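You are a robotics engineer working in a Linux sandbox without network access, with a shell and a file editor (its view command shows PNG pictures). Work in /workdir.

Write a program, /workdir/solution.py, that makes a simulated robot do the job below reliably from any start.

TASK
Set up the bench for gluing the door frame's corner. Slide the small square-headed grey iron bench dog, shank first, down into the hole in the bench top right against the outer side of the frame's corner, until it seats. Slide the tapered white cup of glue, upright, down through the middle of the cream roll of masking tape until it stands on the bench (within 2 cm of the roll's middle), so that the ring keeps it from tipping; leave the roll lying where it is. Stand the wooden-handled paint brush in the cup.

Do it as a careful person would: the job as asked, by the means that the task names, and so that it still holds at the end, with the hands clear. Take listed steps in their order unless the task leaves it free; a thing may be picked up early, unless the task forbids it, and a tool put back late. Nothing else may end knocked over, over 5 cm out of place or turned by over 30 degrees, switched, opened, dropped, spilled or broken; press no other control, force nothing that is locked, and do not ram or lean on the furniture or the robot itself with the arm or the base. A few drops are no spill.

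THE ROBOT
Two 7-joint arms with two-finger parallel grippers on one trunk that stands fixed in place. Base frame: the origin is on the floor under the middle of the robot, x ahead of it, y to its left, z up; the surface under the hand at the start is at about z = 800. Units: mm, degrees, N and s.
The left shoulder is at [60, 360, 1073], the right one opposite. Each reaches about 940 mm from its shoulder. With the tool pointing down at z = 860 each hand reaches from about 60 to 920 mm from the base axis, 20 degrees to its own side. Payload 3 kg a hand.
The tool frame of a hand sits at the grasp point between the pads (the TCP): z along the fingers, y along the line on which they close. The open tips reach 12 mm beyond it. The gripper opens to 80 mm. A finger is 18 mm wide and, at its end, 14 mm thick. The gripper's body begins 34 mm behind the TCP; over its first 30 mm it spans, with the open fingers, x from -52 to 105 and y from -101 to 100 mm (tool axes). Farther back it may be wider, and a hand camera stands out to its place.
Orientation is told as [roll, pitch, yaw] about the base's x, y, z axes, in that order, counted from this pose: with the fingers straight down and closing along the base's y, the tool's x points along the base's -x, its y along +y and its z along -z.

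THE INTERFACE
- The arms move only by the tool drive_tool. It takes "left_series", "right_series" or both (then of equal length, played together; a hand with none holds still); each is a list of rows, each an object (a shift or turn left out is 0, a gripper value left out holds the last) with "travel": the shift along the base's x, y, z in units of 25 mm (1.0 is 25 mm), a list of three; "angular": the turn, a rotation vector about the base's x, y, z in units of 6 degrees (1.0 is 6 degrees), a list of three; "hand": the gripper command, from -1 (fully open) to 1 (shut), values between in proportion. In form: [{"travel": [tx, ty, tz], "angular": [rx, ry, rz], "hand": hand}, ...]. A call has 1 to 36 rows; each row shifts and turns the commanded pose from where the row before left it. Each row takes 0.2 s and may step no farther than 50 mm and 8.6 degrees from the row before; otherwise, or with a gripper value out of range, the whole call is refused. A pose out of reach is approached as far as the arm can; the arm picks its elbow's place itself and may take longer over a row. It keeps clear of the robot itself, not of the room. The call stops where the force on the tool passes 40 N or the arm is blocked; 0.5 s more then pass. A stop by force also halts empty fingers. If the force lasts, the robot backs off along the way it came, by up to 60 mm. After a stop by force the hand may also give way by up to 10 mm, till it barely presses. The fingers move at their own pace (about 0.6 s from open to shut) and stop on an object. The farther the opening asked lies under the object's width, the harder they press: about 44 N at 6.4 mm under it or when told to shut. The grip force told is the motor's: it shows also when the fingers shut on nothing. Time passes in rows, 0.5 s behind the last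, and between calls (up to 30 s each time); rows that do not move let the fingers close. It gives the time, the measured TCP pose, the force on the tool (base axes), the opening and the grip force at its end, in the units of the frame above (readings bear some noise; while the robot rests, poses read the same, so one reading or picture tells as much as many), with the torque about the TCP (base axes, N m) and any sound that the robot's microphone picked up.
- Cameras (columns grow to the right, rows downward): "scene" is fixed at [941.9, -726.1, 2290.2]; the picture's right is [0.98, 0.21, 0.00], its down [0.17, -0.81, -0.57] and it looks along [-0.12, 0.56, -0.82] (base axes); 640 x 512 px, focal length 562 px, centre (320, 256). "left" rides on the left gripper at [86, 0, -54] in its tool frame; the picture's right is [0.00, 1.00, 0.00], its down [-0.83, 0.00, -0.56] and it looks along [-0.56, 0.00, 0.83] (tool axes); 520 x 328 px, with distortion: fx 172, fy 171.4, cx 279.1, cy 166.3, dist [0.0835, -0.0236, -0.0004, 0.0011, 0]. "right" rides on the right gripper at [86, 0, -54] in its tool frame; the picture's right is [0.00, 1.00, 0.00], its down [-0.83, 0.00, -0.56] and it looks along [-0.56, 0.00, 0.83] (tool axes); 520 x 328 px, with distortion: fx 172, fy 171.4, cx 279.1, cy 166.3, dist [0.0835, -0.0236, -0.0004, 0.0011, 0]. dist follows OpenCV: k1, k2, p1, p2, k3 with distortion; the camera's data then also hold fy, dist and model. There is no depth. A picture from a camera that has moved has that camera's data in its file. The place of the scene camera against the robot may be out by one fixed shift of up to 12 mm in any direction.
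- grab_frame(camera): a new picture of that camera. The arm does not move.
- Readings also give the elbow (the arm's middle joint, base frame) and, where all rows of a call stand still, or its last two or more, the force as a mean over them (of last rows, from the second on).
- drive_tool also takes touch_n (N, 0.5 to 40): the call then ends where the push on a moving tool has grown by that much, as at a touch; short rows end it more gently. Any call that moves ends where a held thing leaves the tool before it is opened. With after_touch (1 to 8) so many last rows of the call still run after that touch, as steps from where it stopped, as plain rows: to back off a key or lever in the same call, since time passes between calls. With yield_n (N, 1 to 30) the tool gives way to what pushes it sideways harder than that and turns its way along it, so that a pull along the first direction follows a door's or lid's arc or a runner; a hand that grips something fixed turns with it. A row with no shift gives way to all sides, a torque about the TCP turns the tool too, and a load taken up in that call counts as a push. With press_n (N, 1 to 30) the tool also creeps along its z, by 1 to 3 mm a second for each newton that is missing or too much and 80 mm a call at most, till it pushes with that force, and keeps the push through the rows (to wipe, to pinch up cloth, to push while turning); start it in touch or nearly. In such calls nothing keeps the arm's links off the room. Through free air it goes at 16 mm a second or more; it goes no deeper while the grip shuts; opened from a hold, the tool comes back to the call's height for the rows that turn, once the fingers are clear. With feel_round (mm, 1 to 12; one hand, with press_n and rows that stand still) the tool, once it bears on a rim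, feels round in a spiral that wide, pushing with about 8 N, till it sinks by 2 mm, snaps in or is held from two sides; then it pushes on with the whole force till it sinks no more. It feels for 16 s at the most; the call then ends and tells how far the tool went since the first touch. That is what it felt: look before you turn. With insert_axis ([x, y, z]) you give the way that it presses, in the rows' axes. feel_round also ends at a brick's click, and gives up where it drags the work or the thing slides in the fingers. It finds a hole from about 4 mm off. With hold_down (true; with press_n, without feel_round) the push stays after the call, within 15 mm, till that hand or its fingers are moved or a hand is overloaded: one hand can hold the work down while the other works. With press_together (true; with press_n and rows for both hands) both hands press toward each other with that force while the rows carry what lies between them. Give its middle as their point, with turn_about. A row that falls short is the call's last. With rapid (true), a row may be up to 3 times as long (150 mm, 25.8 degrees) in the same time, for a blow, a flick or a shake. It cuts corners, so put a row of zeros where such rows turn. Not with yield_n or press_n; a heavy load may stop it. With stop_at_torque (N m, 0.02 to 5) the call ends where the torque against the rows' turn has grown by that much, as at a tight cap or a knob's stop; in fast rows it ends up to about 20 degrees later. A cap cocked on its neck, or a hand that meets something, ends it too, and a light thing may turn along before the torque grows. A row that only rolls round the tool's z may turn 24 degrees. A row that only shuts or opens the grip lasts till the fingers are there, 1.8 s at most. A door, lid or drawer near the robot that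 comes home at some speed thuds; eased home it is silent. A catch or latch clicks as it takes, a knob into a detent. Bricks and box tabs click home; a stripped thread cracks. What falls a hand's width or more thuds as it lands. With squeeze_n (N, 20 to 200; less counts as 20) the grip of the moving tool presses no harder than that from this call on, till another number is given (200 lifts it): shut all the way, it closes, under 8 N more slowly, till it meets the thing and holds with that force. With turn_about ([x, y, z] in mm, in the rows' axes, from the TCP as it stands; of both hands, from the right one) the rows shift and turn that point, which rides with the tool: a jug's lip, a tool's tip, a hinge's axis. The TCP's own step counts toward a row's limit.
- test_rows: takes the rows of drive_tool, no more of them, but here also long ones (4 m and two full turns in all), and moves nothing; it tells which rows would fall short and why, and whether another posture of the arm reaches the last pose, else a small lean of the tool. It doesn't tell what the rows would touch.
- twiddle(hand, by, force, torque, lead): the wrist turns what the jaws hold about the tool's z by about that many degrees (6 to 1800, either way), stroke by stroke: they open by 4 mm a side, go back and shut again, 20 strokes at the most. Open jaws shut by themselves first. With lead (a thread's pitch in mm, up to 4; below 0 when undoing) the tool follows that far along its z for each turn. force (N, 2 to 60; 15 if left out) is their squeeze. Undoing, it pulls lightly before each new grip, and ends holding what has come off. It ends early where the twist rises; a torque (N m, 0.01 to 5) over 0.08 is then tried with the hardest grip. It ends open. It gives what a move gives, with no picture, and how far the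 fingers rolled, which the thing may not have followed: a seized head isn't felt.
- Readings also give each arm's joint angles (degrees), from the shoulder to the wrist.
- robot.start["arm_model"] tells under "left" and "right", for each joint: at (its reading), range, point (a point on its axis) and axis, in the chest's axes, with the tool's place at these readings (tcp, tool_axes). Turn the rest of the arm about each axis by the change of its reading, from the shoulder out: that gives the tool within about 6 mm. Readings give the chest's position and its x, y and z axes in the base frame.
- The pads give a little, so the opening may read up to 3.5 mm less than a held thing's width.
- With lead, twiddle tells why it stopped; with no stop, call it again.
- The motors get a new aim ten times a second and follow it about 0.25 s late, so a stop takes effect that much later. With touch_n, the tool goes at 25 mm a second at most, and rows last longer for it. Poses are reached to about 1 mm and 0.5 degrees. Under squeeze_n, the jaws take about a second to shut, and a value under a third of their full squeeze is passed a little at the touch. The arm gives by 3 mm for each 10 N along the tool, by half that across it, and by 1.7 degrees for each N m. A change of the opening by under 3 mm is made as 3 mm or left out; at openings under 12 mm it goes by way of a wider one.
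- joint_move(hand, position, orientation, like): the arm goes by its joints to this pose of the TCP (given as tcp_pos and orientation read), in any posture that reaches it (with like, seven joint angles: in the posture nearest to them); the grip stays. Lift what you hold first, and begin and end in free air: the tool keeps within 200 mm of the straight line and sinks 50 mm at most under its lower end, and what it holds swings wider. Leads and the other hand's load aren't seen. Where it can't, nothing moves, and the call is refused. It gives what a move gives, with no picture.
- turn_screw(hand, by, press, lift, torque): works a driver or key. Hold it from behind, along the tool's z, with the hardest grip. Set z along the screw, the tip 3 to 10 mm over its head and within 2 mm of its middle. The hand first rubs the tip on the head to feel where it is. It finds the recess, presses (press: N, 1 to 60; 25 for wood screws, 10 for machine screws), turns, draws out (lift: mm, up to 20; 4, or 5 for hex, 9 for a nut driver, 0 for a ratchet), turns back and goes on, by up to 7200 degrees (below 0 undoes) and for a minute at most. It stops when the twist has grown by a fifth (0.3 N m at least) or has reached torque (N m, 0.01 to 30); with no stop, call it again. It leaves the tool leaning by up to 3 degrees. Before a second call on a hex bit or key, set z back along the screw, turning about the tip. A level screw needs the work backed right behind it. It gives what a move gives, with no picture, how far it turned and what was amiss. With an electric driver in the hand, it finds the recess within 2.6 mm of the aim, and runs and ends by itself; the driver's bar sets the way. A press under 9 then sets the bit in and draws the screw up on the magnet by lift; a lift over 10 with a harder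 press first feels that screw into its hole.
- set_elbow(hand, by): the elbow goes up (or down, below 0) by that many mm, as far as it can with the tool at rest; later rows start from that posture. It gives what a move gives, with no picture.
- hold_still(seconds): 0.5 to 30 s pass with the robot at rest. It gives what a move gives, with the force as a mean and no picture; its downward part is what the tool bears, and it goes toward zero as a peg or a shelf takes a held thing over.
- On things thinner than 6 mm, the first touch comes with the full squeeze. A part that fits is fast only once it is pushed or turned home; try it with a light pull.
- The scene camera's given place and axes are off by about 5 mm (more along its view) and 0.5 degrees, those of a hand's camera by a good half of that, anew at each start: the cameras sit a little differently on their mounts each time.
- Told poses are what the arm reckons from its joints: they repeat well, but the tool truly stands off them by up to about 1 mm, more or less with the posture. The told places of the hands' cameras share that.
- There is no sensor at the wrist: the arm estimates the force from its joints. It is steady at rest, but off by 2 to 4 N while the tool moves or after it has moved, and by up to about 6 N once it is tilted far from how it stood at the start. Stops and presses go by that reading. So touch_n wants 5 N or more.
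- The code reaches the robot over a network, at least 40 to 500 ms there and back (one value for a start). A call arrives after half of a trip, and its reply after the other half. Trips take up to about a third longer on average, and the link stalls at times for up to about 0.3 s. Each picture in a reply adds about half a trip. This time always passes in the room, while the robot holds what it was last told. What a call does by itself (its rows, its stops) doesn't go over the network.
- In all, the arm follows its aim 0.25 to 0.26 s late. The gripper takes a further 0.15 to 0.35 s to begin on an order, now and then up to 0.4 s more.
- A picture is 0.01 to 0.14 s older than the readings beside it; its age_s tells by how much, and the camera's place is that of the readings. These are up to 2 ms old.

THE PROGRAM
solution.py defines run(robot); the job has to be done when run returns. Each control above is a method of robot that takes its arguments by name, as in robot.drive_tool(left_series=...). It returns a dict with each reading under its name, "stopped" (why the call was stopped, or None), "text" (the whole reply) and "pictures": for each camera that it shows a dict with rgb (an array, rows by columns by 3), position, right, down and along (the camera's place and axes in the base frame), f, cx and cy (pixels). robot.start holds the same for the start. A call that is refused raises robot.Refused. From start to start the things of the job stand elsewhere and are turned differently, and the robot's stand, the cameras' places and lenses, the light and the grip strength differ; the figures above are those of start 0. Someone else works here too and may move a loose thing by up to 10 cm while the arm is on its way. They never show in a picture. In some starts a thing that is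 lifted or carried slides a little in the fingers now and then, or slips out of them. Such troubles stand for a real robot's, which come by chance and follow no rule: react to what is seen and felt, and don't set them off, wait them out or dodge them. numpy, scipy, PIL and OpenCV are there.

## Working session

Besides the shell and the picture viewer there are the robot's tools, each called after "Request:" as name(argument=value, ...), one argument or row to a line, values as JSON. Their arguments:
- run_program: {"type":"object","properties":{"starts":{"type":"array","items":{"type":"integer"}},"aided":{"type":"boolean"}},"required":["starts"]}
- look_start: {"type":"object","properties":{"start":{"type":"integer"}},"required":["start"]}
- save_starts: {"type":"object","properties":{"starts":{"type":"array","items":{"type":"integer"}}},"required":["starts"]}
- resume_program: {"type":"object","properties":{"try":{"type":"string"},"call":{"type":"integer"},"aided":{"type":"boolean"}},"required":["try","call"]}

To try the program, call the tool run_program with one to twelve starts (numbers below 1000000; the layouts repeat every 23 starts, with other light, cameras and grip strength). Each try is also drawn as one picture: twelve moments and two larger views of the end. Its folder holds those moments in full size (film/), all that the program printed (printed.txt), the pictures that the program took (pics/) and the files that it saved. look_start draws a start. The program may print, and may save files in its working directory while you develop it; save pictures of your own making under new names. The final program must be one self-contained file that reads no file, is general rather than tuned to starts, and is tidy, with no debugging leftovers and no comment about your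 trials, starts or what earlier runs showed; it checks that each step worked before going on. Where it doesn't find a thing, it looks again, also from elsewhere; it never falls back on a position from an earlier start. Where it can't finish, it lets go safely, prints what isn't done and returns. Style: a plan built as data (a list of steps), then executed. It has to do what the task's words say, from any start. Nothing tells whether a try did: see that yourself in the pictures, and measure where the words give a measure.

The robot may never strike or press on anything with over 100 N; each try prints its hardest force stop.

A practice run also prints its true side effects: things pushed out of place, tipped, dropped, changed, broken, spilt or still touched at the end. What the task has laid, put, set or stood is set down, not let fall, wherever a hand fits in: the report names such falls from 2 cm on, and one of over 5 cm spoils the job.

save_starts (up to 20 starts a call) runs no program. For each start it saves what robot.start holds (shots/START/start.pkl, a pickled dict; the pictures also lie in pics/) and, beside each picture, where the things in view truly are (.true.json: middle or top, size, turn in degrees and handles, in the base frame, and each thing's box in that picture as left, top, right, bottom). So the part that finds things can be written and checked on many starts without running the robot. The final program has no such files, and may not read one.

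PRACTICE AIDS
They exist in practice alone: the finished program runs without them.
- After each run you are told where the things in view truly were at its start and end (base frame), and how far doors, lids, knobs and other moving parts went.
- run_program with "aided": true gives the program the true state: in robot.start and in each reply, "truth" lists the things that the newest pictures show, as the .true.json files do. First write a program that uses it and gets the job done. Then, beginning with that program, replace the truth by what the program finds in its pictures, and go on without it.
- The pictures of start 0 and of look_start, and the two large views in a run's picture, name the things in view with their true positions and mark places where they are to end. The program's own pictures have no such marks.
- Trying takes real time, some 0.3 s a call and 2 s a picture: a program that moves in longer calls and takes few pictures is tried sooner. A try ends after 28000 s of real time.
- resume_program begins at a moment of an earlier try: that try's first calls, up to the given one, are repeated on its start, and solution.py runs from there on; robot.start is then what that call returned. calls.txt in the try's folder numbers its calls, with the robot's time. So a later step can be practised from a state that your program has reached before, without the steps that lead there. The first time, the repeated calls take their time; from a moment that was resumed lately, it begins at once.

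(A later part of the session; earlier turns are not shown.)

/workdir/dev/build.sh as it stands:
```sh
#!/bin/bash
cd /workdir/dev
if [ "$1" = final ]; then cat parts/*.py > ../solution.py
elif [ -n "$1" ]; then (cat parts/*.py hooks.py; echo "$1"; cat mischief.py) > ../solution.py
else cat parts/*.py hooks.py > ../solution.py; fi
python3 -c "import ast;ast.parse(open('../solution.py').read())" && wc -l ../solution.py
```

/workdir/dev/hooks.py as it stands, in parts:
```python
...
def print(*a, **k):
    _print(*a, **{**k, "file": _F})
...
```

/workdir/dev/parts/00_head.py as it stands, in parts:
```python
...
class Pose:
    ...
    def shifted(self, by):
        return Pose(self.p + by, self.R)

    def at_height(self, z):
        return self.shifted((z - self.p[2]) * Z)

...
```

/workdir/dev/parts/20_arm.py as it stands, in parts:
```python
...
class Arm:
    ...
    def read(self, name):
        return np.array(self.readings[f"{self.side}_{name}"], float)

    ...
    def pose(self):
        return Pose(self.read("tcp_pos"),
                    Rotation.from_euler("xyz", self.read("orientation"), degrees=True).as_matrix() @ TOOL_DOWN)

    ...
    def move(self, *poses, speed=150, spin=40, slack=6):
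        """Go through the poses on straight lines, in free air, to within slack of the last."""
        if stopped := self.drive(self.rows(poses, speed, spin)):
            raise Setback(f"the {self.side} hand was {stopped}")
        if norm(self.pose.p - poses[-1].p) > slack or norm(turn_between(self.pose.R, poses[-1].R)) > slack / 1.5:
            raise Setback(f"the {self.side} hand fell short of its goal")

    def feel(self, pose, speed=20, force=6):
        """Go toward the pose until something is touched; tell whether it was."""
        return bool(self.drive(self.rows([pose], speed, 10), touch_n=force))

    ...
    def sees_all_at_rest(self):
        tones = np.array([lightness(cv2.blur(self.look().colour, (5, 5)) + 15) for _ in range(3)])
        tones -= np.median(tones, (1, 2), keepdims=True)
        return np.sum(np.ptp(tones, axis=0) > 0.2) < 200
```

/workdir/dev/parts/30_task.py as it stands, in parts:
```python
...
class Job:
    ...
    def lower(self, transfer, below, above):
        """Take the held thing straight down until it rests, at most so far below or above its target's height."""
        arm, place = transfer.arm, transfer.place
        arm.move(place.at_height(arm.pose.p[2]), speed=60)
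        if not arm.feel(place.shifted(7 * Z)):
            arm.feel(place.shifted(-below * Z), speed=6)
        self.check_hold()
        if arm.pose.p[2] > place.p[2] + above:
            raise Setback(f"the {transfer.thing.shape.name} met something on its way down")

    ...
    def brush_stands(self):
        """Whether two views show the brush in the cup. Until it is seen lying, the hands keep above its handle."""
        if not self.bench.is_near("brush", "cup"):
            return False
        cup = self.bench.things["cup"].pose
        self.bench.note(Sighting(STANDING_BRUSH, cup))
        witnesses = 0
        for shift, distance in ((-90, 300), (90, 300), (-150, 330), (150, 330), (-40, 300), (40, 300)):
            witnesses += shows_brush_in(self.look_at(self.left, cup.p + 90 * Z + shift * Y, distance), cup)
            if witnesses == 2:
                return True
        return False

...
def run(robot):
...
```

```bash
cd /workdir; ls runs/044_start103/pics | grep png | tr '\n' ' '; echo; ls runs/044_start105/pics | grep png | tr '\n' ' '; echo; sed -n 205,307p runs/044_start103/calls.txt | awk '{printf "%s %s %s | ", $1,$2,$4} END{print ""}'
cat > dev/pv.py <<'EOF'
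import cv2, numpy as np, sys, glob
ims=[]
for a in sys.argv[1:]:
    if 'start' in a: run=a; continue
    im=cv2.imread(glob.glob(f'/workdir/runs/{run}/pics/{int(a):03d}_*.png')[0]); cv2.putText(im,run[4:]+' '+a,(5,20),0,0.6,(0,255,255),2); ims.append(im)
while len(ims)%3: ims.append(ims[0]*0)
cv2.imwrite('/workdir/dev/a.png',np.vstack([np.hstack(ims[i:i+3]) for i in range(0,len(ims),3)]))
EOF
```

```text
000_left.png 000_right.png 000_scene.png 005_right.png 011_right.png 017_right.png 024_right.png 034_left.png 040_left.png 046_left.png 053_left.png 056_left.png 060_left.png 070_right.png 074_right.png 078_right.png 082_right.png 087_right.png 099_right.png 102_right.png 106_right.png 111_right.png 122_right.png 126_right.png 133_right.png 149_right.png 152_right.png 157_right.png 173_right.png 178_right.png 187_left.png 190_left.png 195_left.png 199_left.png 205_left.png 209_left.png 214_left.png 223_left.png 226_left.png 231_left.png 235_left.png 241_left.png 245_left.png 250_left.png 263_left.png 266_left.png 271_left.png 275_left.png 281_left.png 285_left.png 296_left.png 299_left.png 304_left.png 307_left.png 314_left.png 318_left.png 322_left.png 331_left.png 333_left.png 335_left.png 343_left.png 346_left.png 
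000_left.png 000_right.png 000_scene.png 005_right.png 011_right.png 017_right.png 023_right.png 033_left.png 039_left.png 045_left.png 051_left.png 054_left.png 058_left.png 068_right.png 072_right.png 076_right.png 080_right.png 085_right.png 102_right.png 108_right.png 115_left.png 118_left.png 124_left.png 127_left.png 134_left.png 139_left.png 144_left.png 153_left.png 156_left.png 161_left.png 165_left.png 171_left.png 176_left.png 187_left.png 190_left.png 196_left.png 199_left.png 205_left.png 210_left.png 214_left.png 223_left.png 225_left.png 227_left.png 235_left.png 238_left.png 
205 363.7 hold_still | 206 363.9 grab_frame | 207 365.1 drive_tool | 208 368.7 drive_tool | 209 370.0 hold_still | 210 370.3 grab_frame | 211 372.3 drive_tool | 212 378.9 drive_tool | 213 380.1 hold_still | 214 380.4 grab_frame | 215 381.6 drive_tool | 216 386.3 drive_tool | 217 387.9 drive_tool | 218 394.9 drive_tool | 219 400.5 drive_tool | 220 401.8 drive_tool | 221 403.4 drive_tool | 222 404.8 drive_tool | 223 406.6 joint_move | 224 408.4 drive_tool | 225 409.8 hold_still | 226 410.0 grab_frame | 227 412.1 drive_tool | 228 413.3 hold_still | 229 413.6 grab_frame | 230 415.1 drive_tool | 231 417.3 joint_move | 232 418.6 drive_tool | 233 419.9 hold_still | 234 420.2 grab_frame | 235 422.6 drive_tool | 236 424.0 hold_still | 237 424.3 grab_frame | 238 426.2 drive_tool | 239 427.8 joint_move | 240 429.6 drive_tool | 241 430.6 drive_tool | 242 431.9 hold_still | 243 432.2 grab_frame | 244 433.4 drive_tool | 245 437.0 drive_tool | 246 438.3 hold_still | 247 438.6 grab_frame | 248 440.8 drive_tool | 249 442.3 drive_tool | 250 443.9 drive_tool | 251 445.5 drive_tool | 252 447.0 drive_tool | 253 448.4 drive_tool | 254 450.1 joint_move | 255 451.9 drive_tool | 256 453.2 hold_still | 257 453.4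 grab_frame | 258 455.5 drive_tool | 259 456.7 hold_still | 260 457.0 grab_frame | 261 459.2 drive_tool | 262 461.4 joint_move | 263 463.6 drive_tool | 264 464.8 hold_still | 265 465.1 grab_frame | 266 467.6 drive_tool | 267 468.9 hold_still | 268 469.1 grab_frame | 269 471.1 drive_tool | 270 472.7 joint_move | 271 474.5 drive_tool | 272 475.4 drive_tool | 273 476.7 hold_still | 274 477.1 grab_frame | 275 478.3 drive_tool | 276 481.9 drive_tool | 277 483.2 hold_still | 278 483.5 grab_frame | 279 485.7 drive_tool | 280 492.4 drive_tool | 281 493.6 hold_still | 282 493.9 grab_frame | 283 495.1 drive_tool | 284 500.4 drive_tool | 285 503.2 drive_tool | 286 504.8 drive_tool | 287 506.2 drive_tool | 288 510.0 drive_tool | 289 511.2 hold_still | 290 511.5 grab_frame | 291 512.9 hold_still | 292 513.2 grab_frame | 293 514.6 hold_still | 294 514.9 grab_frame | 295 517.0 drive_tool | 296 518.9 drive_tool | 297 520.2 drive_tool | 298 524.6 joint_move | 299 526.3 drive_tool | 300 527.6 hold_still | 301 528.0 grab_frame | 302 530.5 drive_tool | 303 531.8 hold_still | 304 532.1 grab_frame | 305 533.8 drive_tool | 306 536.7 joint_move | 307 538.6 drive_tool | 
```

```bash
cd /workdir; python3 dev/pv.py 044_start105 102 108 238 044_start103 241 245 250 263 266 271 314 318 322; cat > solution.py <<'EOF'
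def run(robot):
    print(robot.start["text"][:420])
    print([(o["name"], o.get("centre"), o.get("tilt"), o.get("yaw")) for o in robot.start["truth"] if o["name"] in ("paint brush", "glue cup", "masking tape")])
EOF
```

```text
(no output)
```

View /workdir/dev/a.png

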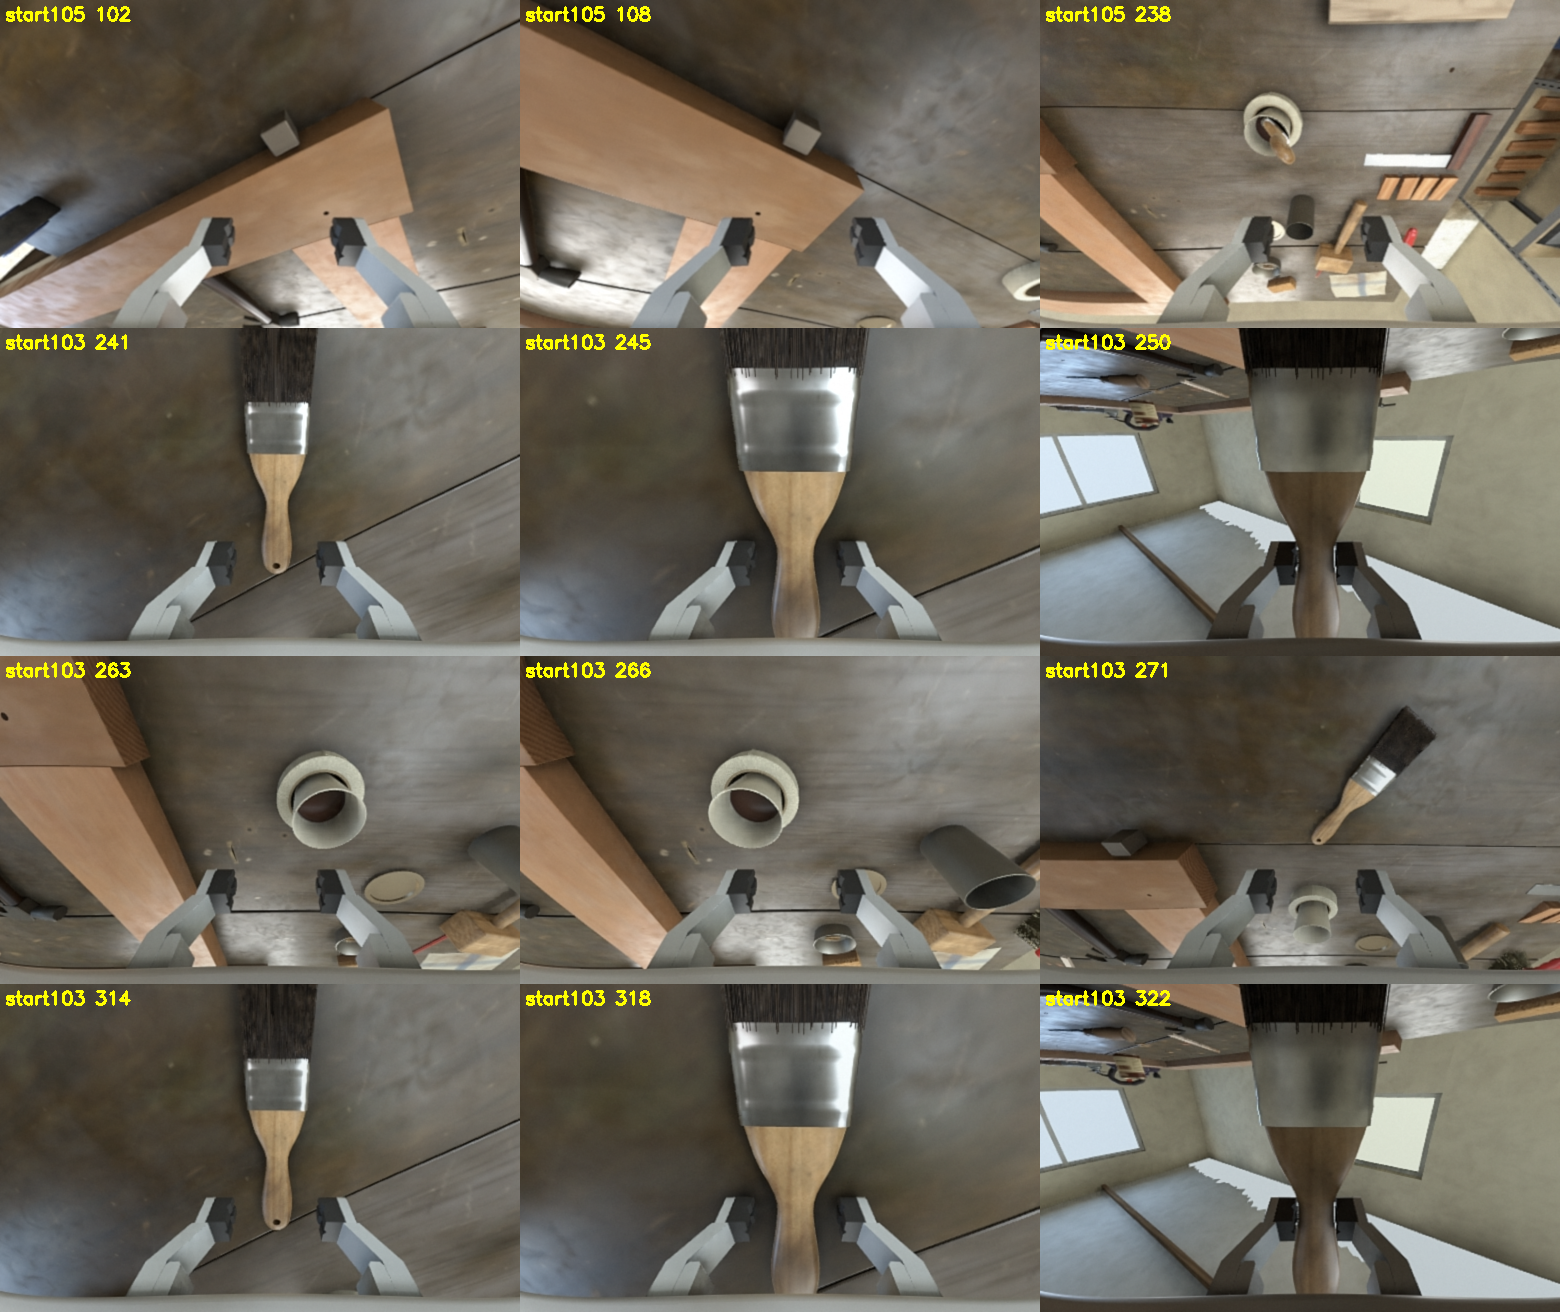

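Request:
resume_program(
  try="044_start103",
  call=217,
  aided=true,
)

```text
start 103: the program ran to its end; ended at 388 s after 0 calls; force stops 0; side effects: glue brush is still touched; picture: runs/045_start103/film.png
truly, at the start (base frame, mm): iron bench dog middle [568.0, -264.0, 837.0], turned -64.0 degrees; dog hole top [598.0, -80.0, 760.0], turned -90.0 degrees; glue cup middle [337.0, 77.0, 838.0], turned -159.0 degrees; bench end top [1080.0, 550.0, 800.0], turned -90.0 degrees; paint brush middle [513.0, 287.0, 808.0], turned 146.0 degrees; masking tape middle [797.0, 220.0, 812.0], turned -90.0 degrees
truly, at the end (base frame, mm): iron bench dog middle [599.0, -81.0, 797.0], turned 0.0 degrees; dog hole top [598.0, -80.0, 760.0], turned -90.0 degrees; glue cup middle [797.0, 220.0, 838.0], turned -158.0 degrees; bench end top [1080.0, 550.0, 800.0], turned -90.0 degrees; paint brush middle [802.0, 218.0, 941.0], turned -41.0 degrees; masking tape middle [797.0, 220.0, 812.0], turned -90.0 degrees; tin lid middle [1010.0, 400.0, 803.0], turned -90.0 degrees; brush water pot middle [890.0, 520.0, 847.0], turned -90.0 degrees; tape measure middle [537.0, -440.0, 833.0], turned -90.0 degrees
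time_s: 387.9
left_tcp_pos: [795.9, 221.8, 978.5]
left_orientation: [0.0, -76.1, -33.8]
left_ft_force: [3.0, -2.4, -6.1]
left_mean force: [2.82, -2.49, -6.05]
left_wrist_torque: [-0.07, -0.41, 0.04]
left_grip_width: 22.6
left_grip_force: 35.0
left_joint angles: [-14.3, 32.7, 25.3, 102.0, 132.7, 29.7, -157.4]
left_elbow: [294.9, 382.9, 1299.0]
right_tcp_pos: [380.4, -599.8, 1150.1]
right_orientation: [0.0, 0.2, -39.9]
[('glue cup', [797.0, 220.0, 838.0], 0, -158.0), ('paint brush', [802.0, 218.0, 941.0], 91, -41.0), ('masking tape', [797.0, 220.0, 812.0], 0, -90.0)]
```

```bash
cd /workdir; grep -h "at rest" runs/*/log.txt | awk '{print $4}' | sort | uniq -c; grep -l "at rest False" runs/*/log.txt; for d in runs/039* runs/041* runs/044*; do python3 - "$d" <<'EOF'
import sys,re
L=[l.split()[3] for l in open(sys.argv[1]+'/calls.txt')]
s=''.join({'drive_tool':'d','hold_still':'h','grab_frame':'g','joint_move':'j'}[x] for x in L)
print(len(re.findall('hghghg',s)),end=' ')
EOF
done; echo; grep -h -E "lowered" runs/02[6-9]*/log.txt runs/03*/log.txt | awk '{print $4}' | sort -n | tr '\n' ' '
```

```text
     21 True
1 1 1 1 1 1 1 1 1 1 1 1 1 1 1 1 1 1 1 1 1 1 1 1 1 1 1 1 1 1 1 1 1 1 1 1 
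-2.7 -1.4 -1.1 -0.8 -0.7 -0.6 -0.6 -0.5 -0.5 -0.4 -0.4 -0.4 -0.4 -0.4 -0.4 -0.3 -0.3 -0.3 -0.2 -0.2 -0.1 -0.1 -0.1 -0.1 -0.1 -0.1 0.0 0.0 0.0 0.0 0.0 0.0 0.1 0.1 0.1 0.1 0.1 0.1 0.1 0.1 0.2 0.2 0.2 0.2 0.2 0.2 0.2 0.2 0.2 0.2 0.2 0.3 0.3 0.3 0.3 0.3 0.4 0.4 0.4 0.4 0.4 0.4 0.4 0.5 0.5 0.5 0.5 0.5 0.6 0.6 0.6 0.7 0.7 0.7 0.7 0.7 0.8 0.9 0.9 1.0 1.0 1.0 1.0 1.0 1.0 1.0 1.0 1.1 1.1 1.1 1.1 1.2 1.2 1.2 1.2 1.2 1.2 1.3 1.3 1.4 1.5 1.6 1.6 1.7 1.7 1.9 2.3 2.3 4.1 4.3 
```

```bash
cd /workdir/dev && python3 - <<'EOF'
def sub(path, old, new):
    s = open(path).read()
    assert s.count(old) == 1, (path, old, s.count(old))
    open(path, 'w').write(s.replace(old, new))

sub('parts/30_task.py',
'''        """Take the held thing straight down until it rests, at most so far below or above its target's height."""
        arm, place = transfer.arm, transfer.place
        arm.move(place.at_height(arm.pose.p[2]), speed=60)
        if not arm.feel(place.shifted(7 * Z)):
''',
'''        """Take the held thing straight down until it rests, at most so far below or above its target's height.

        The force reading drifts while the arm moves, so an early touch counts only if it is felt again.
        """
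        arm, place = transfer.arm, transfer.place
        arm.move(place.at_height(arm.pose.p[2]), speed=60)
        if not (arm.feel(place.shifted(7 * Z)) and arm.feel(place.shifted(7 * Z), speed=12)):
''')
sub('parts/30_task.py',
'''        """Whether two views show the brush in the cup. Until it is seen lying, the hands keep above its handle."""
''',
'''        """Whether two views show the brush in the cup, at rest. Until it is seen lying, the hands keep above it."""
''')
sub('parts/30_task.py',
'''            if witnesses == 2:
                return True
''',
'''            if witnesses == 2:
                return self.left.sees_all_at_rest()
''')
EOF
./build.sh final; awk 'length>120{print FILENAME": "FNR": "length}' ../solution.py; cp ../solution.py final_046.py
```

```text
1508 ../solution.py
```

Request:
run_program(
  starts=[108,109,110,111,112,113,114,116,117,118,119,120],
  aided=false,
)

```text
start 108: the program ran to its end; ended at 262 s after 181 calls; force stops 0; side effects: none; picture: runs/046_start108/film.png
truly, at the start (base frame, mm): iron bench dog middle [469.0, -231.0, 837.0], turned -45.0 degrees; dog hole top [598.0, -80.0, 760.0], turned -90.0 degrees; glue cup middle [550.0, 154.0, 838.0], turned -68.0 degrees; bench end top [1080.0, 550.0, 800.0], turned -90.0 degrees; paint brush middle [480.0, 447.0, 808.0], turned 116.0 degrees; tape measure middle [537.0, -440.0, 833.0], turned -90.0 degrees; masking tape middle [693.0, 303.0, 812.0], turned -90.0 degrees
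truly, at the end (base frame, mm): iron bench dog middle [598.0, -81.0, 797.0], turned -90.0 degrees; dog hole top [598.0, -80.0, 760.0], turned -90.0 degrees; glue cup middle [694.0, 302.0, 838.0], turned -67.0 degrees; bench end top [1080.0, 550.0, 800.0], turned -90.0 degrees; paint brush middle [681.0, 331.0, 908.0], turned -66.0 degrees; packing block middle [450.0, 700.0, 820.0], turned -90.0 degrees; packing block middle [300.0, 700.0, 820.0], turned -90.0 degrees; tape measure middle [537.0, -440.0, 833.0], turned -90.0 degrees
Done: the dog is seated, the cup stands in the roll and the brush in the cup.

start 109: the program ran to its end; ended at 276 s after 179 calls; force stops 0; side effects: none; picture: runs/046_start109/film.png
truly, at the start (base frame, mm): iron bench dog middle [526.0, -299.0, 837.0], turned 176.0 degrees; dog hole top [648.0, -130.0, 760.0], turned -90.0 degrees; glue cup middle [573.0, 83.0, 838.0], turned 128.0 degrees; bench end top [1130.0, 500.0, 800.0], turned -90.0 degrees; paint brush middle [611.0, 279.0, 808.0], turned 85.0 degrees; masking tape middle [728.0, 313.0, 812.0], turned -90.0 degrees; tape measure middle [587.0, -490.0, 833.0], turned -90.0 degrees
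truly, at the end (base frame, mm): iron bench dog middle [647.0, -129.0, 797.0], turned -180.0 degrees; dog hole top [648.0, -130.0, 760.0], turned -90.0 degrees; glue cup middle [731.0, 312.0, 838.0], turned 130.0 degrees; bench end top [1130.0, 500.0, 800.0], turned -90.0 degrees; paint brush middle [735.0, 344.0, 908.0], turned -96.0 degrees; packing block middle [350.0, 650.0, 820.0], turned -90.0 degrees; packing block middle [500.0, 650.0, 820.0], turned -90.0 degrees; tape measure middle [587.0, -490.0, 833.0], turned -90.0 degrees
Done: the dog is seated, the cup stands in the roll and the brush in the cup.

start 110: the program ran to its end; ended at 301 s after 183 calls; force stops 0; side effects: none; picture: runs/046_start110/film.png
truly, at the start (base frame, mm): iron bench dog middle [473.0, -425.0, 837.0], turned -173.0 degrees; dog hole top [598.0, -80.0, 760.0], turned -90.0 degrees; glue cup middle [479.0, 77.0, 838.0], turned 21.0 degrees; bench end top [1080.0, 550.0, 800.0], turned -90.0 degrees; paint brush middle [679.0, 309.0, 808.0], turned 66.0 degrees; tape measure middle [537.0, -440.0, 833.0], turned -90.0 degrees; masking tape middle [881.0, 262.0, 812.0], turned -90.0 degrees
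truly, at the end (base frame, mm): iron bench dog middle [599.0, -80.0, 797.0], turned 179.0 degrees; dog hole top [598.0, -80.0, 760.0], turned -90.0 degrees; glue cup middle [882.0, 259.0, 838.0], turned 21.0 degrees; bench end top [1080.0, 550.0, 800.0], turned -90.0 degrees; paint brush middle [864.0, 286.0, 908.0], turned -55.0 degrees; packing block middle [450.0, 700.0, 820.0], turned -90.0 degrees; packing block middle [300.0, 700.0, 820.0], turned -90.0 degrees; tape measure middle [537.0, -440.0, 833.0], turned -90.0 degrees
Done: the dog is seated, the cup stands in the roll and the brush in the cup.

start 111: the program ran to its end; ended at 336 s after 235 calls; force stops 0; side effects: none; picture: runs/046_start111/film.png
truly, at the start (base frame, mm): iron bench dog middle [550.0, -182.0, 837.0], turned 177.0 degrees; dog hole top [598.0, -80.0, 760.0], turned -90.0 degrees; glue cup middle [445.0, -107.0, 838.0], turned 21.0 degrees; bench end top [1080.0, 550.0, 800.0], turned -90.0 degrees; paint brush middle [583.0, 465.0, 808.0], turned 79.0 degrees; masking tape middle [670.0, 224.0, 812.0], turned -90.0 degrees
truly, at the end (base frame, mm): iron bench dog middle [599.0, -81.0, 797.0], turned 180.0 degrees; dog hole top [598.0, -80.0, 760.0], turned -90.0 degrees; glue cup middle [672.0, 222.0, 838.0], turned 22.0 degrees; bench end top [1080.0, 550.0, 800.0], turned -90.0 degrees; paint brush middle [680.0, 253.0, 908.0], turned -105.0 degrees; packing block middle [450.0, 700.0, 820.0], turned -90.0 degrees; packing block middle [300.0, 700.0, 820.0], turned -90.0 degrees; tape measure middle [537.0, -440.0, 833.0], turned -90.0 degrees
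seat the bench dog in the hole: the right hand was stopped in row 10 (right hand): the held thing left the tool; the commanded pose is now the measured one
stand the brush in the cup: the left hand was stopped in row 5 (left hand): the held thing left the tool; the commanded pose is now the measured one
Done: the dog is seated, the cup stands in the roll and the brush in the cup.

start 112: the program ran to its end; ended at 338 s after 197 calls; force stops 0; side effects: none; picture: runs/046_start112/film.png
truly, at the start (base frame, mm): iron bench dog middle [491.0, -450.0, 837.0], turned -98.0 degrees; dog hole top [598.0, -80.0, 760.0], turned -90.0 degrees; glue cup middle [369.0, 165.0, 838.0], turned 86.0 degrees; bench end top [1080.0, 550.0, 800.0], turned -90.0 degrees; paint brush middle [522.0, 442.0, 808.0], turned -29.0 degrees; masking tape middle [745.0, 277.0, 812.0], turned -90.0 degrees
truly, at the end (base frame, mm): iron bench dog middle [598.0, -80.0, 797.0], turned -89.0 degrees; dog hole top [598.0, -80.0, 760.0], turned -90.0 degrees; glue cup middle [751.0, 285.0, 838.0], turned 86.0 degrees; bench end top [1080.0, 550.0, 800.0], turned -90.0 degrees; paint brush middle [734.0, 258.0, 908.0], turned 58.0 degrees; packing block middle [450.0, 700.0, 820.0], turned -90.0 degrees; packing block middle [300.0, 700.0, 820.0], turned -90.0 degrees; tape measure middle [537.0, -440.0, 833.0], turned -90.0 degrees
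Done: the dog is seated, the cup stands in the roll and the brush in the cup.

start 113: the program ran to its end; ended at 291 s after 196 calls; force stops 0; side effects: none; picture: runs/046_start113/film.png
truly, at the start (base frame, mm): iron bench dog middle [463.0, -179.0, 837.0], turned -3.0 degrees; dog hole top [598.0, -80.0, 760.0], turned -90.0 degrees; glue cup middle [413.0, 278.0, 838.0], turned 66.0 degrees; bench end top [1080.0, 550.0, 800.0], turned -90.0 degrees; paint brush middle [509.0, 450.0, 808.0], turned -120.0 degrees
truly, at the end (base frame, mm): iron bench dog middle [597.0, -80.0, 797.0], turned -1.0 degrees; dog hole top [598.0, -80.0, 760.0], turned -90.0 degrees; glue cup middle [803.0, 202.0, 838.0], turned 98.0 degrees; bench end top [1080.0, 550.0, 800.0], turned -90.0 degrees; paint brush middle [803.0, 234.0, 908.0], turned -89.0 degrees; packing block middle [450.0, 700.0, 820.0], turned -90.0 degrees; packing block middle [300.0, 700.0, 820.0], turned -90.0 degrees; tape measure middle [537.0, -440.0, 833.0], turned -90.0 degrees
Done: the dog is seated, the cup stands in the roll and the brush in the cup.

start 114: the program ran to its end; ended at 453 s after 288 calls; force stops 0; side effects: none; picture: runs/046_start114/film.png
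truly, at the start (base frame, mm): iron bench dog middle [567.0, -391.0, 837.0], turned 83.0 degrees; dog hole top [598.0, -180.0, 760.0], turned -90.0 degrees; glue cup middle [723.0, 125.0, 838.0], turned 121.0 degrees; bench end top [1080.0, 450.0, 800.0], turned -90.0 degrees; paint brush middle [281.0, 110.0, 808.0], turned -55.0 degrees; masking tape middle [677.0, 393.0, 812.0], turned -90.0 degrees
truly, at the end (base frame, mm): iron bench dog middle [598.0, -180.0, 797.0], turned 90.0 degrees; dog hole top [598.0, -180.0, 760.0], turned -90.0 degrees; glue cup middle [681.0, 390.0, 838.0], turned 122.0 degrees; bench end top [1080.0, 450.0, 800.0], turned -90.0 degrees; paint brush middle [684.0, 358.0, 908.0], turned 95.0 degrees; packing block middle [450.0, 600.0, 820.0], turned -90.0 degrees; packing block middle [300.0, 600.0, 820.0], turned -90.0 degrees; tape measure middle [537.0, -540.0, 833.0], turned -90.0 degrees
stand the brush in the cup: the brush is not between the fingers
Done: the dog is seated, the cup stands in the roll and the brush in the cup.

start 116: the program ran to its end; ended at 396 s after 251 calls; force stops 0; side effects: none; picture: runs/046_start116/film.png
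truly, at the start (base frame, mm): iron bench dog middle [536.0, -276.0, 837.0], turned -17.0 degrees; dog hole top [598.0, -180.0, 760.0], turned -90.0 degrees; glue cup middle [589.0, 156.0, 838.0], turned 80.0 degrees; bench end top [1080.0, 450.0, 800.0], turned -90.0 degrees; paint brush middle [373.0, -4.0, 808.0], turned 135.0 degrees; tape measure middle [537.0, -540.0, 833.0], turned -90.0 degrees
truly, at the end (base frame, mm): iron bench dog middle [599.0, -179.0, 797.0], turned 0.0 degrees; dog hole top [598.0, -180.0, 760.0], turned -90.0 degrees; glue cup middle [883.0, 209.0, 838.0], turned 82.0 degrees; bench end top [1080.0, 450.0, 800.0], turned -90.0 degrees; paint brush middle [861.0, 232.0, 908.0], turned -46.0 degrees; packing block middle [450.0, 600.0, 820.0], turned -90.0 degrees; packing block middle [300.0, 600.0, 820.0], turned -90.0 degrees; tape measure middle [537.0, -540.0, 833.0], turned -90.0 degrees
stand the brush in the cup: the left hand was stopped in row 26 (left hand): the held thing left the tool; the commanded pose is now the measured one
Done: the dog is seated, the cup stands in the roll and the brush in the cup.

start 117: the program ran to its end; ended at 291 s after 179 calls; force stops 0; side effects: none; picture: runs/046_start117/film.png
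truly, at the start (base frame, mm): iron bench dog middle [502.0, -207.0, 837.0], turned -65.0 degrees; dog hole top [598.0, -80.0, 760.0], turned -90.0 degrees; glue cup middle [496.0, 149.0, 838.0], turned -40.0 degrees; bench end top [1080.0, 550.0, 800.0], turned -90.0 degrees; paint brush middle [544.0, 465.0, 808.0], turned 34.0 degrees; masking tape middle [690.0, 305.0, 812.0], turned -90.0 degrees; brush water pot middle [890.0, 520.0, 847.0], turned -90.0 degrees; packing block middle [450.0, 700.0, 820.0], turned -90.0 degrees
truly, at the end (base frame, mm): iron bench dog middle [598.0, -80.0, 797.0], turned -90.0 degrees; dog hole top [598.0, -80.0, 760.0], turned -90.0 degrees; glue cup middle [692.0, 302.0, 838.0], turned -41.0 degrees; bench end top [1080.0, 550.0, 800.0], turned -90.0 degrees; paint brush middle [690.0, 334.0, 908.0], turned -86.0 degrees; packing block middle [450.0, 700.0, 820.0], turned -90.0 degrees; packing block middle [300.0, 700.0, 820.0], turned -90.0 degrees; tape measure middle [537.0, -440.0, 833.0], turned -90.0 degrees
Done: the dog is seated, the cup stands in the roll and the brush in the cup.

start 118: the program ran to its end; ended at 393 s after 257 calls; force stops 0; side effects: none; picture: runs/046_start118/film.png
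truly, at the start (base frame, mm): iron bench dog middle [462.0, -401.0, 837.0], turned 8.0 degrees; dog hole top [598.0, -80.0, 760.0], turned -90.0 degrees; glue cup middle [403.0, 257.0, 838.0], turned -177.0 degrees; bench end top [1080.0, 550.0, 800.0], turned -90.0 degrees; paint brush middle [272.0, 397.0, 808.0], turned 107.0 degrees; masking tape middle [774.0, 391.0, 812.0], turned -90.0 degrees
truly, at the end (base frame, mm): iron bench dog middle [597.0, -81.0, 797.0], turned 0.0 degrees; dog hole top [598.0, -80.0, 760.0], turned -90.0 degrees; glue cup middle [775.0, 391.0, 838.0], turned -177.0 degrees; bench end top [1080.0, 550.0, 800.0], turned -90.0 degrees; paint brush middle [766.0, 422.0, 908.0], turned -75.0 degrees; packing block middle [450.0, 700.0, 820.0], turned -90.0 degrees; packing block middle [300.0, 700.0, 820.0], turned -90.0 degrees; tape measure middle [537.0, -440.0, 833.0], turned -90.0 degrees
Done: the dog is seated, the cup stands in the roll and the brush in the cup.

start 119: the program ran to its end; ended at 320 s after 186 calls; force stops 0; side effects: none; picture: runs/046_start119/film.png
truly, at the start (base frame, mm): iron bench dog middle [581.0, -384.0, 837.0], turned 48.0 degrees; dog hole top [598.0, -130.0, 760.0], turned -90.0 degrees; glue cup middle [503.0, -155.0, 838.0], turned -84.0 degrees; bench end top [1080.0, 500.0, 800.0], turned -90.0 degrees; paint brush middle [311.0, 230.0, 808.0], turned -151.0 degrees; masking tape middle [661.0, 336.0, 812.0], turned -90.0 degrees; tape measure middle [537.0, -490.0, 833.0], turned -90.0 degrees
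truly, at the end (base frame, mm): iron bench dog middle [597.0, -130.0, 797.0], turned 90.0 degrees; dog hole top [598.0, -130.0, 760.0], turned -90.0 degrees; glue cup middle [661.0, 336.0, 838.0], turned -83.0 degrees; bench end top [1080.0, 500.0, 800.0], turned -90.0 degrees; paint brush middle [634.0, 320.0, 908.0], turned 30.0 degrees; packing block middle [450.0, 650.0, 820.0], turned -90.0 degrees; packing block middle [300.0, 650.0, 820.0], turned -90.0 degrees; tape measure middle [537.0, -490.0, 833.0], turned -90.0 degrees
Done: the dog is seated, the cup stands in the roll and the brush in the cup.

start 120: the program ran to its end; ended at 271 s after 183 calls; force stops 0; side effects: none; picture: runs/046_start120/film.png
truly, at the start (base frame, mm): iron bench dog middle [462.0, -296.0, 837.0], turned -126.0 degrees; dog hole top [598.0, -130.0, 760.0], turned -90.0 degrees; glue cup middle [450.0, -89.0, 838.0], turned -15.0 degrees; bench end top [1080.0, 500.0, 800.0], turned -90.0 degrees; paint brush middle [462.0, 348.0, 808.0], turned 137.0 degrees; masking tape middle [662.0, 223.0, 812.0], turned -90.0 degrees; tape measure middle [537.0, -490.0, 833.0], turned -90.0 degrees
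truly, at the end (base frame, mm): iron bench dog middle [598.0, -129.0, 797.0], turned -90.0 degrees; dog hole top [598.0, -130.0, 760.0], turned -90.0 degrees; glue cup middle [663.0, 222.0, 838.0], turned -15.0 degrees; bench end top [1080.0, 500.0, 800.0], turned -90.0 degrees; paint brush middle [652.0, 252.0, 908.0], turned -70.0 degrees; packing block middle [450.0, 650.0, 820.0], turned -90.0 degrees; packing block middle [300.0, 650.0, 820.0], turned -90.0 degrees; tape measure middle [537.0, -490.0, 833.0], turned -90.0 degrees
Done: the dog is seated, the cup stands in the roll and the brush in the cup.
```

```bash
cd /workdir; for s in 112 116; do ls runs/046_start$s/pics | grep png | tr '\n' ' '; echo; awk 'NR>90{printf "%s %s %s | ", $1,$2,substr($4,1,1)} END{print ""}' runs/046_start$s/calls.txt; done
```

```text
000_left.png 000_right.png 000_scene.png 005_right.png 011_right.png 017_right.png 023_right.png 033_left.png 039_left.png 045_left.png 052_left.png 055_left.png 059_left.png 069_right.png 072_right.png 076_right.png 080_right.png 085_right.png 102_right.png 107_right.png 117_left.png 120_left.png 126_left.png 129_left.png 136_left.png 141_left.png 145_left.png 155_left.png 158_left.png 163_left.png 167_left.png 173_left.png 178_left.png 183_left.png 192_left.png 194_left.png 196_left.png 201_left.png 203_left.png 205_left.png 213_left.png 216_left.png 219_left.png 223_left.png 225_left.png 227_left.png 229_left.png 
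91 164.5 d | 92 165.4 d | 93 168.3 j | 94 170.7 d | 95 171.9 h | 96 172.2 g | 97 174.3 d | 98 175.6 h | 99 175.8 g | 100 177.5 d | 101 180.0 j | 102 181.4 d | 103 182.7 h | 104 182.9 g | 105 184.9 d | 106 186.1 h | 107 186.4 g | 108 188.4 d | 109 190.5 j | 110 192.3 d | 111 193.8 d | 112 195.1 h | 113 195.4 g | 114 196.5 d | 115 199.7 d | 116 200.9 h | 117 201.2 g | 118 202.7 d | 119 209.5 d | 120 210.7 h | 121 211.0 g | 122 212.2 d | 123 215.3 d | 124 218.0 d | 125 219.4 d | 126 220.7 d | 127 222.5 d | 128 223.7 h | 129 224.0 g | 130 226.0 d | 131 227.3 h | 132 227.5 g | 133 228.9 d | 134 231.9 j | 135 233.3 d | 136 234.5 h | 137 234.8 g | 138 237.1 d | 139 238.4 h | 140 238.6 g | 141 242.3 d | 142 244.2 j | 143 245.9 d | 144 247.1 d | 145 248.3 h | 146 248.6 g | 147 249.8 d | 148 253.3 d | 149 254.6 h | 150 254.8 g | 151 256.9 d | 152 264.4 d | 153 265.6 h | 154 265.9 g | 155 267.8 d | 156 273.2 d | 157 275.5 d | 158 277.0 d | 159 278.6 d | 160 282.6 d | 161 283.8 h | 162 284.1 g | 163 285.5 h | 164 285.7 g | 165 287.1 h | 166 287.4 g | 167 289.9 d | 168 294.6 d | 169 295.9 h | 170 296.2 g | 171 297.5 h | 172 297.8 g | 173 299.2 h | 174 299.4 g | 175 301.7 d | 176 303.3 d | 177 304.6 d | 178 307.6 j | 179 309.0 d | 180 310.2 h | 181 310.5 g | 182 314.8 d | 183 316.0 h | 184 316.3 g | 185 319.7 d | 186 321.0 h | 187 321.2 g | 188 326.4 d | 189 327.6 h | 190 327.9 g | 191 329.8 h | 192 330.1 g | 193 331.5 h | 194 331.7 g | 195 333.1 h | 196 333.3 g | 197 337.4 d | 
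000_left.png 000_right.png 000_scene.png 005_right.png 011_right.png 017_right.png 023_right.png 033_left.png 039_left.png 043_left.png 049_left.png 053_left.png 056_left.png 066_right.png 070_right.png 074_right.png 078_right.png 083_right.png 100_right.png 106_right.png 115_left.png 119_left.png 124_left.png 128_left.png 135_left.png 139_left.png 144_left.png 155_left.png 158_left.png 164_left.png 167_left.png 174_left.png 178_left.png 189_left.png 193_left.png 196_left.png 199_left.png 203_left.png 209_left.png 214_left.png 228_left.png 231_left.png 237_left.png 240_left.png 246_left.png 251_left.png 255_left.png 264_left.png 266_left.png 268_left.png 276_left.png 279_left.png 281_left.png 283_left.png 285_left.png 
91 155.3 j | 92 157.2 d | 93 158.4 h | 94 158.6 g | 95 161.2 d | 96 162.4 h | 97 162.6 g | 98 164.3 d | 99 166.2 j | 100 167.4 d | 101 168.6 h | 102 168.7 g | 103 170.6 d | 104 171.7 h | 105 171.9 g | 106 173.8 d | 107 176.1 j | 108 177.8 d | 109 179.3 d | 110 180.5 h | 111 180.7 g | 112 181.8 d | 113 184.9 d | 114 186.1 h | 115 186.2 g | 116 187.6 d | 117 191.7 d | 118 192.8 h | 119 193.0 g | 120 194.2 d | 121 197.2 d | 122 199.9 d | 123 201.1 d | 124 202.4 d | 125 204.4 d | 126 206.2 j | 127 208.0 d | 128 209.2 h | 129 209.4 g | 130 211.2 d | 131 212.4 h | 132 212.6 g | 133 214.2 d | 134 216.5 j | 135 217.8 d | 136 218.9 h | 137 219.1 g | 138 221.3 d | 139 222.5 h | 140 222.7 g | 141 224.5 d | 142 226.4 j | 143 228.1 d | 144 229.2 d | 145 230.4 h | 146 230.6 g | 147 231.6 d | 148 235.1 d | 149 236.2 h | 150 236.4 g | 151 238.2 d | 152 244.1 d | 153 245.6 d | 154 247.1 d | 155 248.1 d | 156 249.4 d | 157 254.0 j | 158 255.8 d | 159 256.9 h | 160 257.1 g | 161 258.9 d | 162 260.1 h | 163 260.2 g | 164 262.6 d | 165 263.8 h | 166 264.0 g | 167 266.1 d | 168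 267.2 h | 169 267.4 g | 170 269.9 d | 171 271.1 h | 172 271.3 g | 173 277.1 d | 174 279.2 j | 175 281.1 d | 176 282.2 d | 177 283.3 h | 178 283.6 g | 179 284.7 d | 180 288.4 d | 181 289.5 h | 182 289.7 g | 183 291.6 d | 184 295.5 d | 185 296.4 d | 186 298.6 d | 187 299.8 d | 188 302.4 d | 189 303.6 d | 190 305.1 d | 191 306.6 d | 192 308.6 j | 193 310.3 d | 194 311.5 h | 195 311.6 g | 196 313.5 d | 197 314.7 h | 198 315.0 g | 199 316.4 d | 200 319.2 j | 201 321.2 d | 202 322.4 h | 203 322.6 g | 204 324.8 d | 205 326.0 h | 206 326.2 g | 207 328.0 d | 208 329.7 j | 209 331.6 d | 210 332.9 d | 211 334.1 h | 212 334.3 g | 213 335.3 d | 214 339.0 d | 215 340.1 h | 216 340.3 g | 217 342.2 d | 218 349.3 d | 219 350.5 h | 220 350.7 g | 221 351.8 d | 222 357.1 d | 223 359.8 d | 224 361.5 d | 225 362.7 d | 226 366.4 d | 227 367.6 h | 228 367.8 g | 229 369.0 h | 230 369.2 g | 231 370.4 h | 232 370.6 g | 233 372.6 d | 234 374.3 d | 235 375.7 d | 236 379.7 j | 237 381.4 d | 238 382.6 h | 239 382.8 g | 240 385.5 d | 241 386.7 h | 242 386.9 g | 243 388.5 h | 244 388.7 g | 245 390.0 h | 246 390.1 g | 247 391.4 h | 248 391.6 g | 249 392.9 d | 250 395.1 j | 251 396.2 d | 
```

View /workdir/runs/046_start116/film.png

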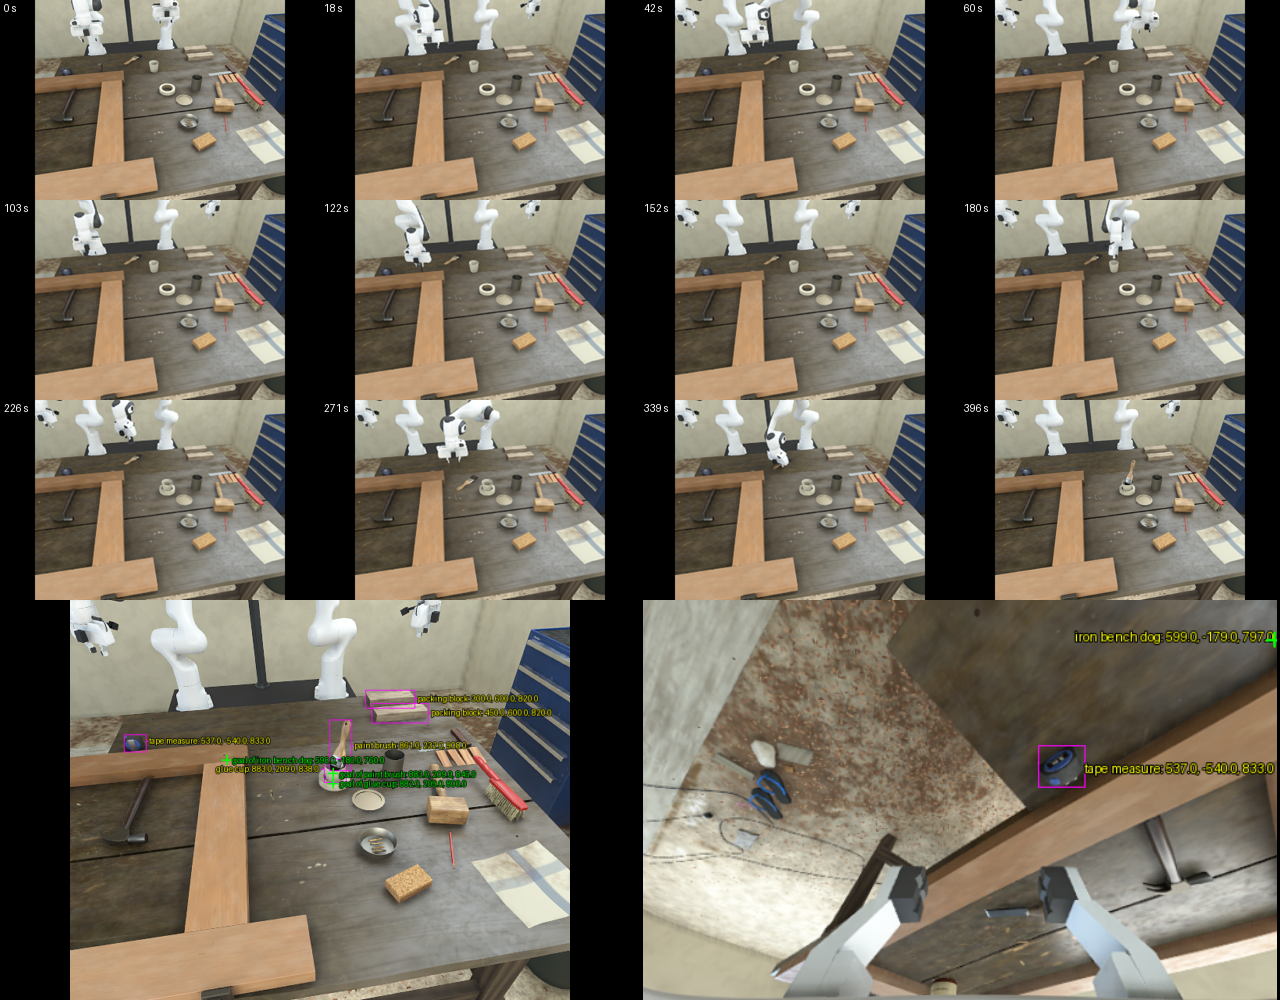

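```bash
cd /workdir; python3 dev/pv.py 046_start112 117 145 155 158 183 192 194 196 201 213 216 223
```

```text
(no output)
```

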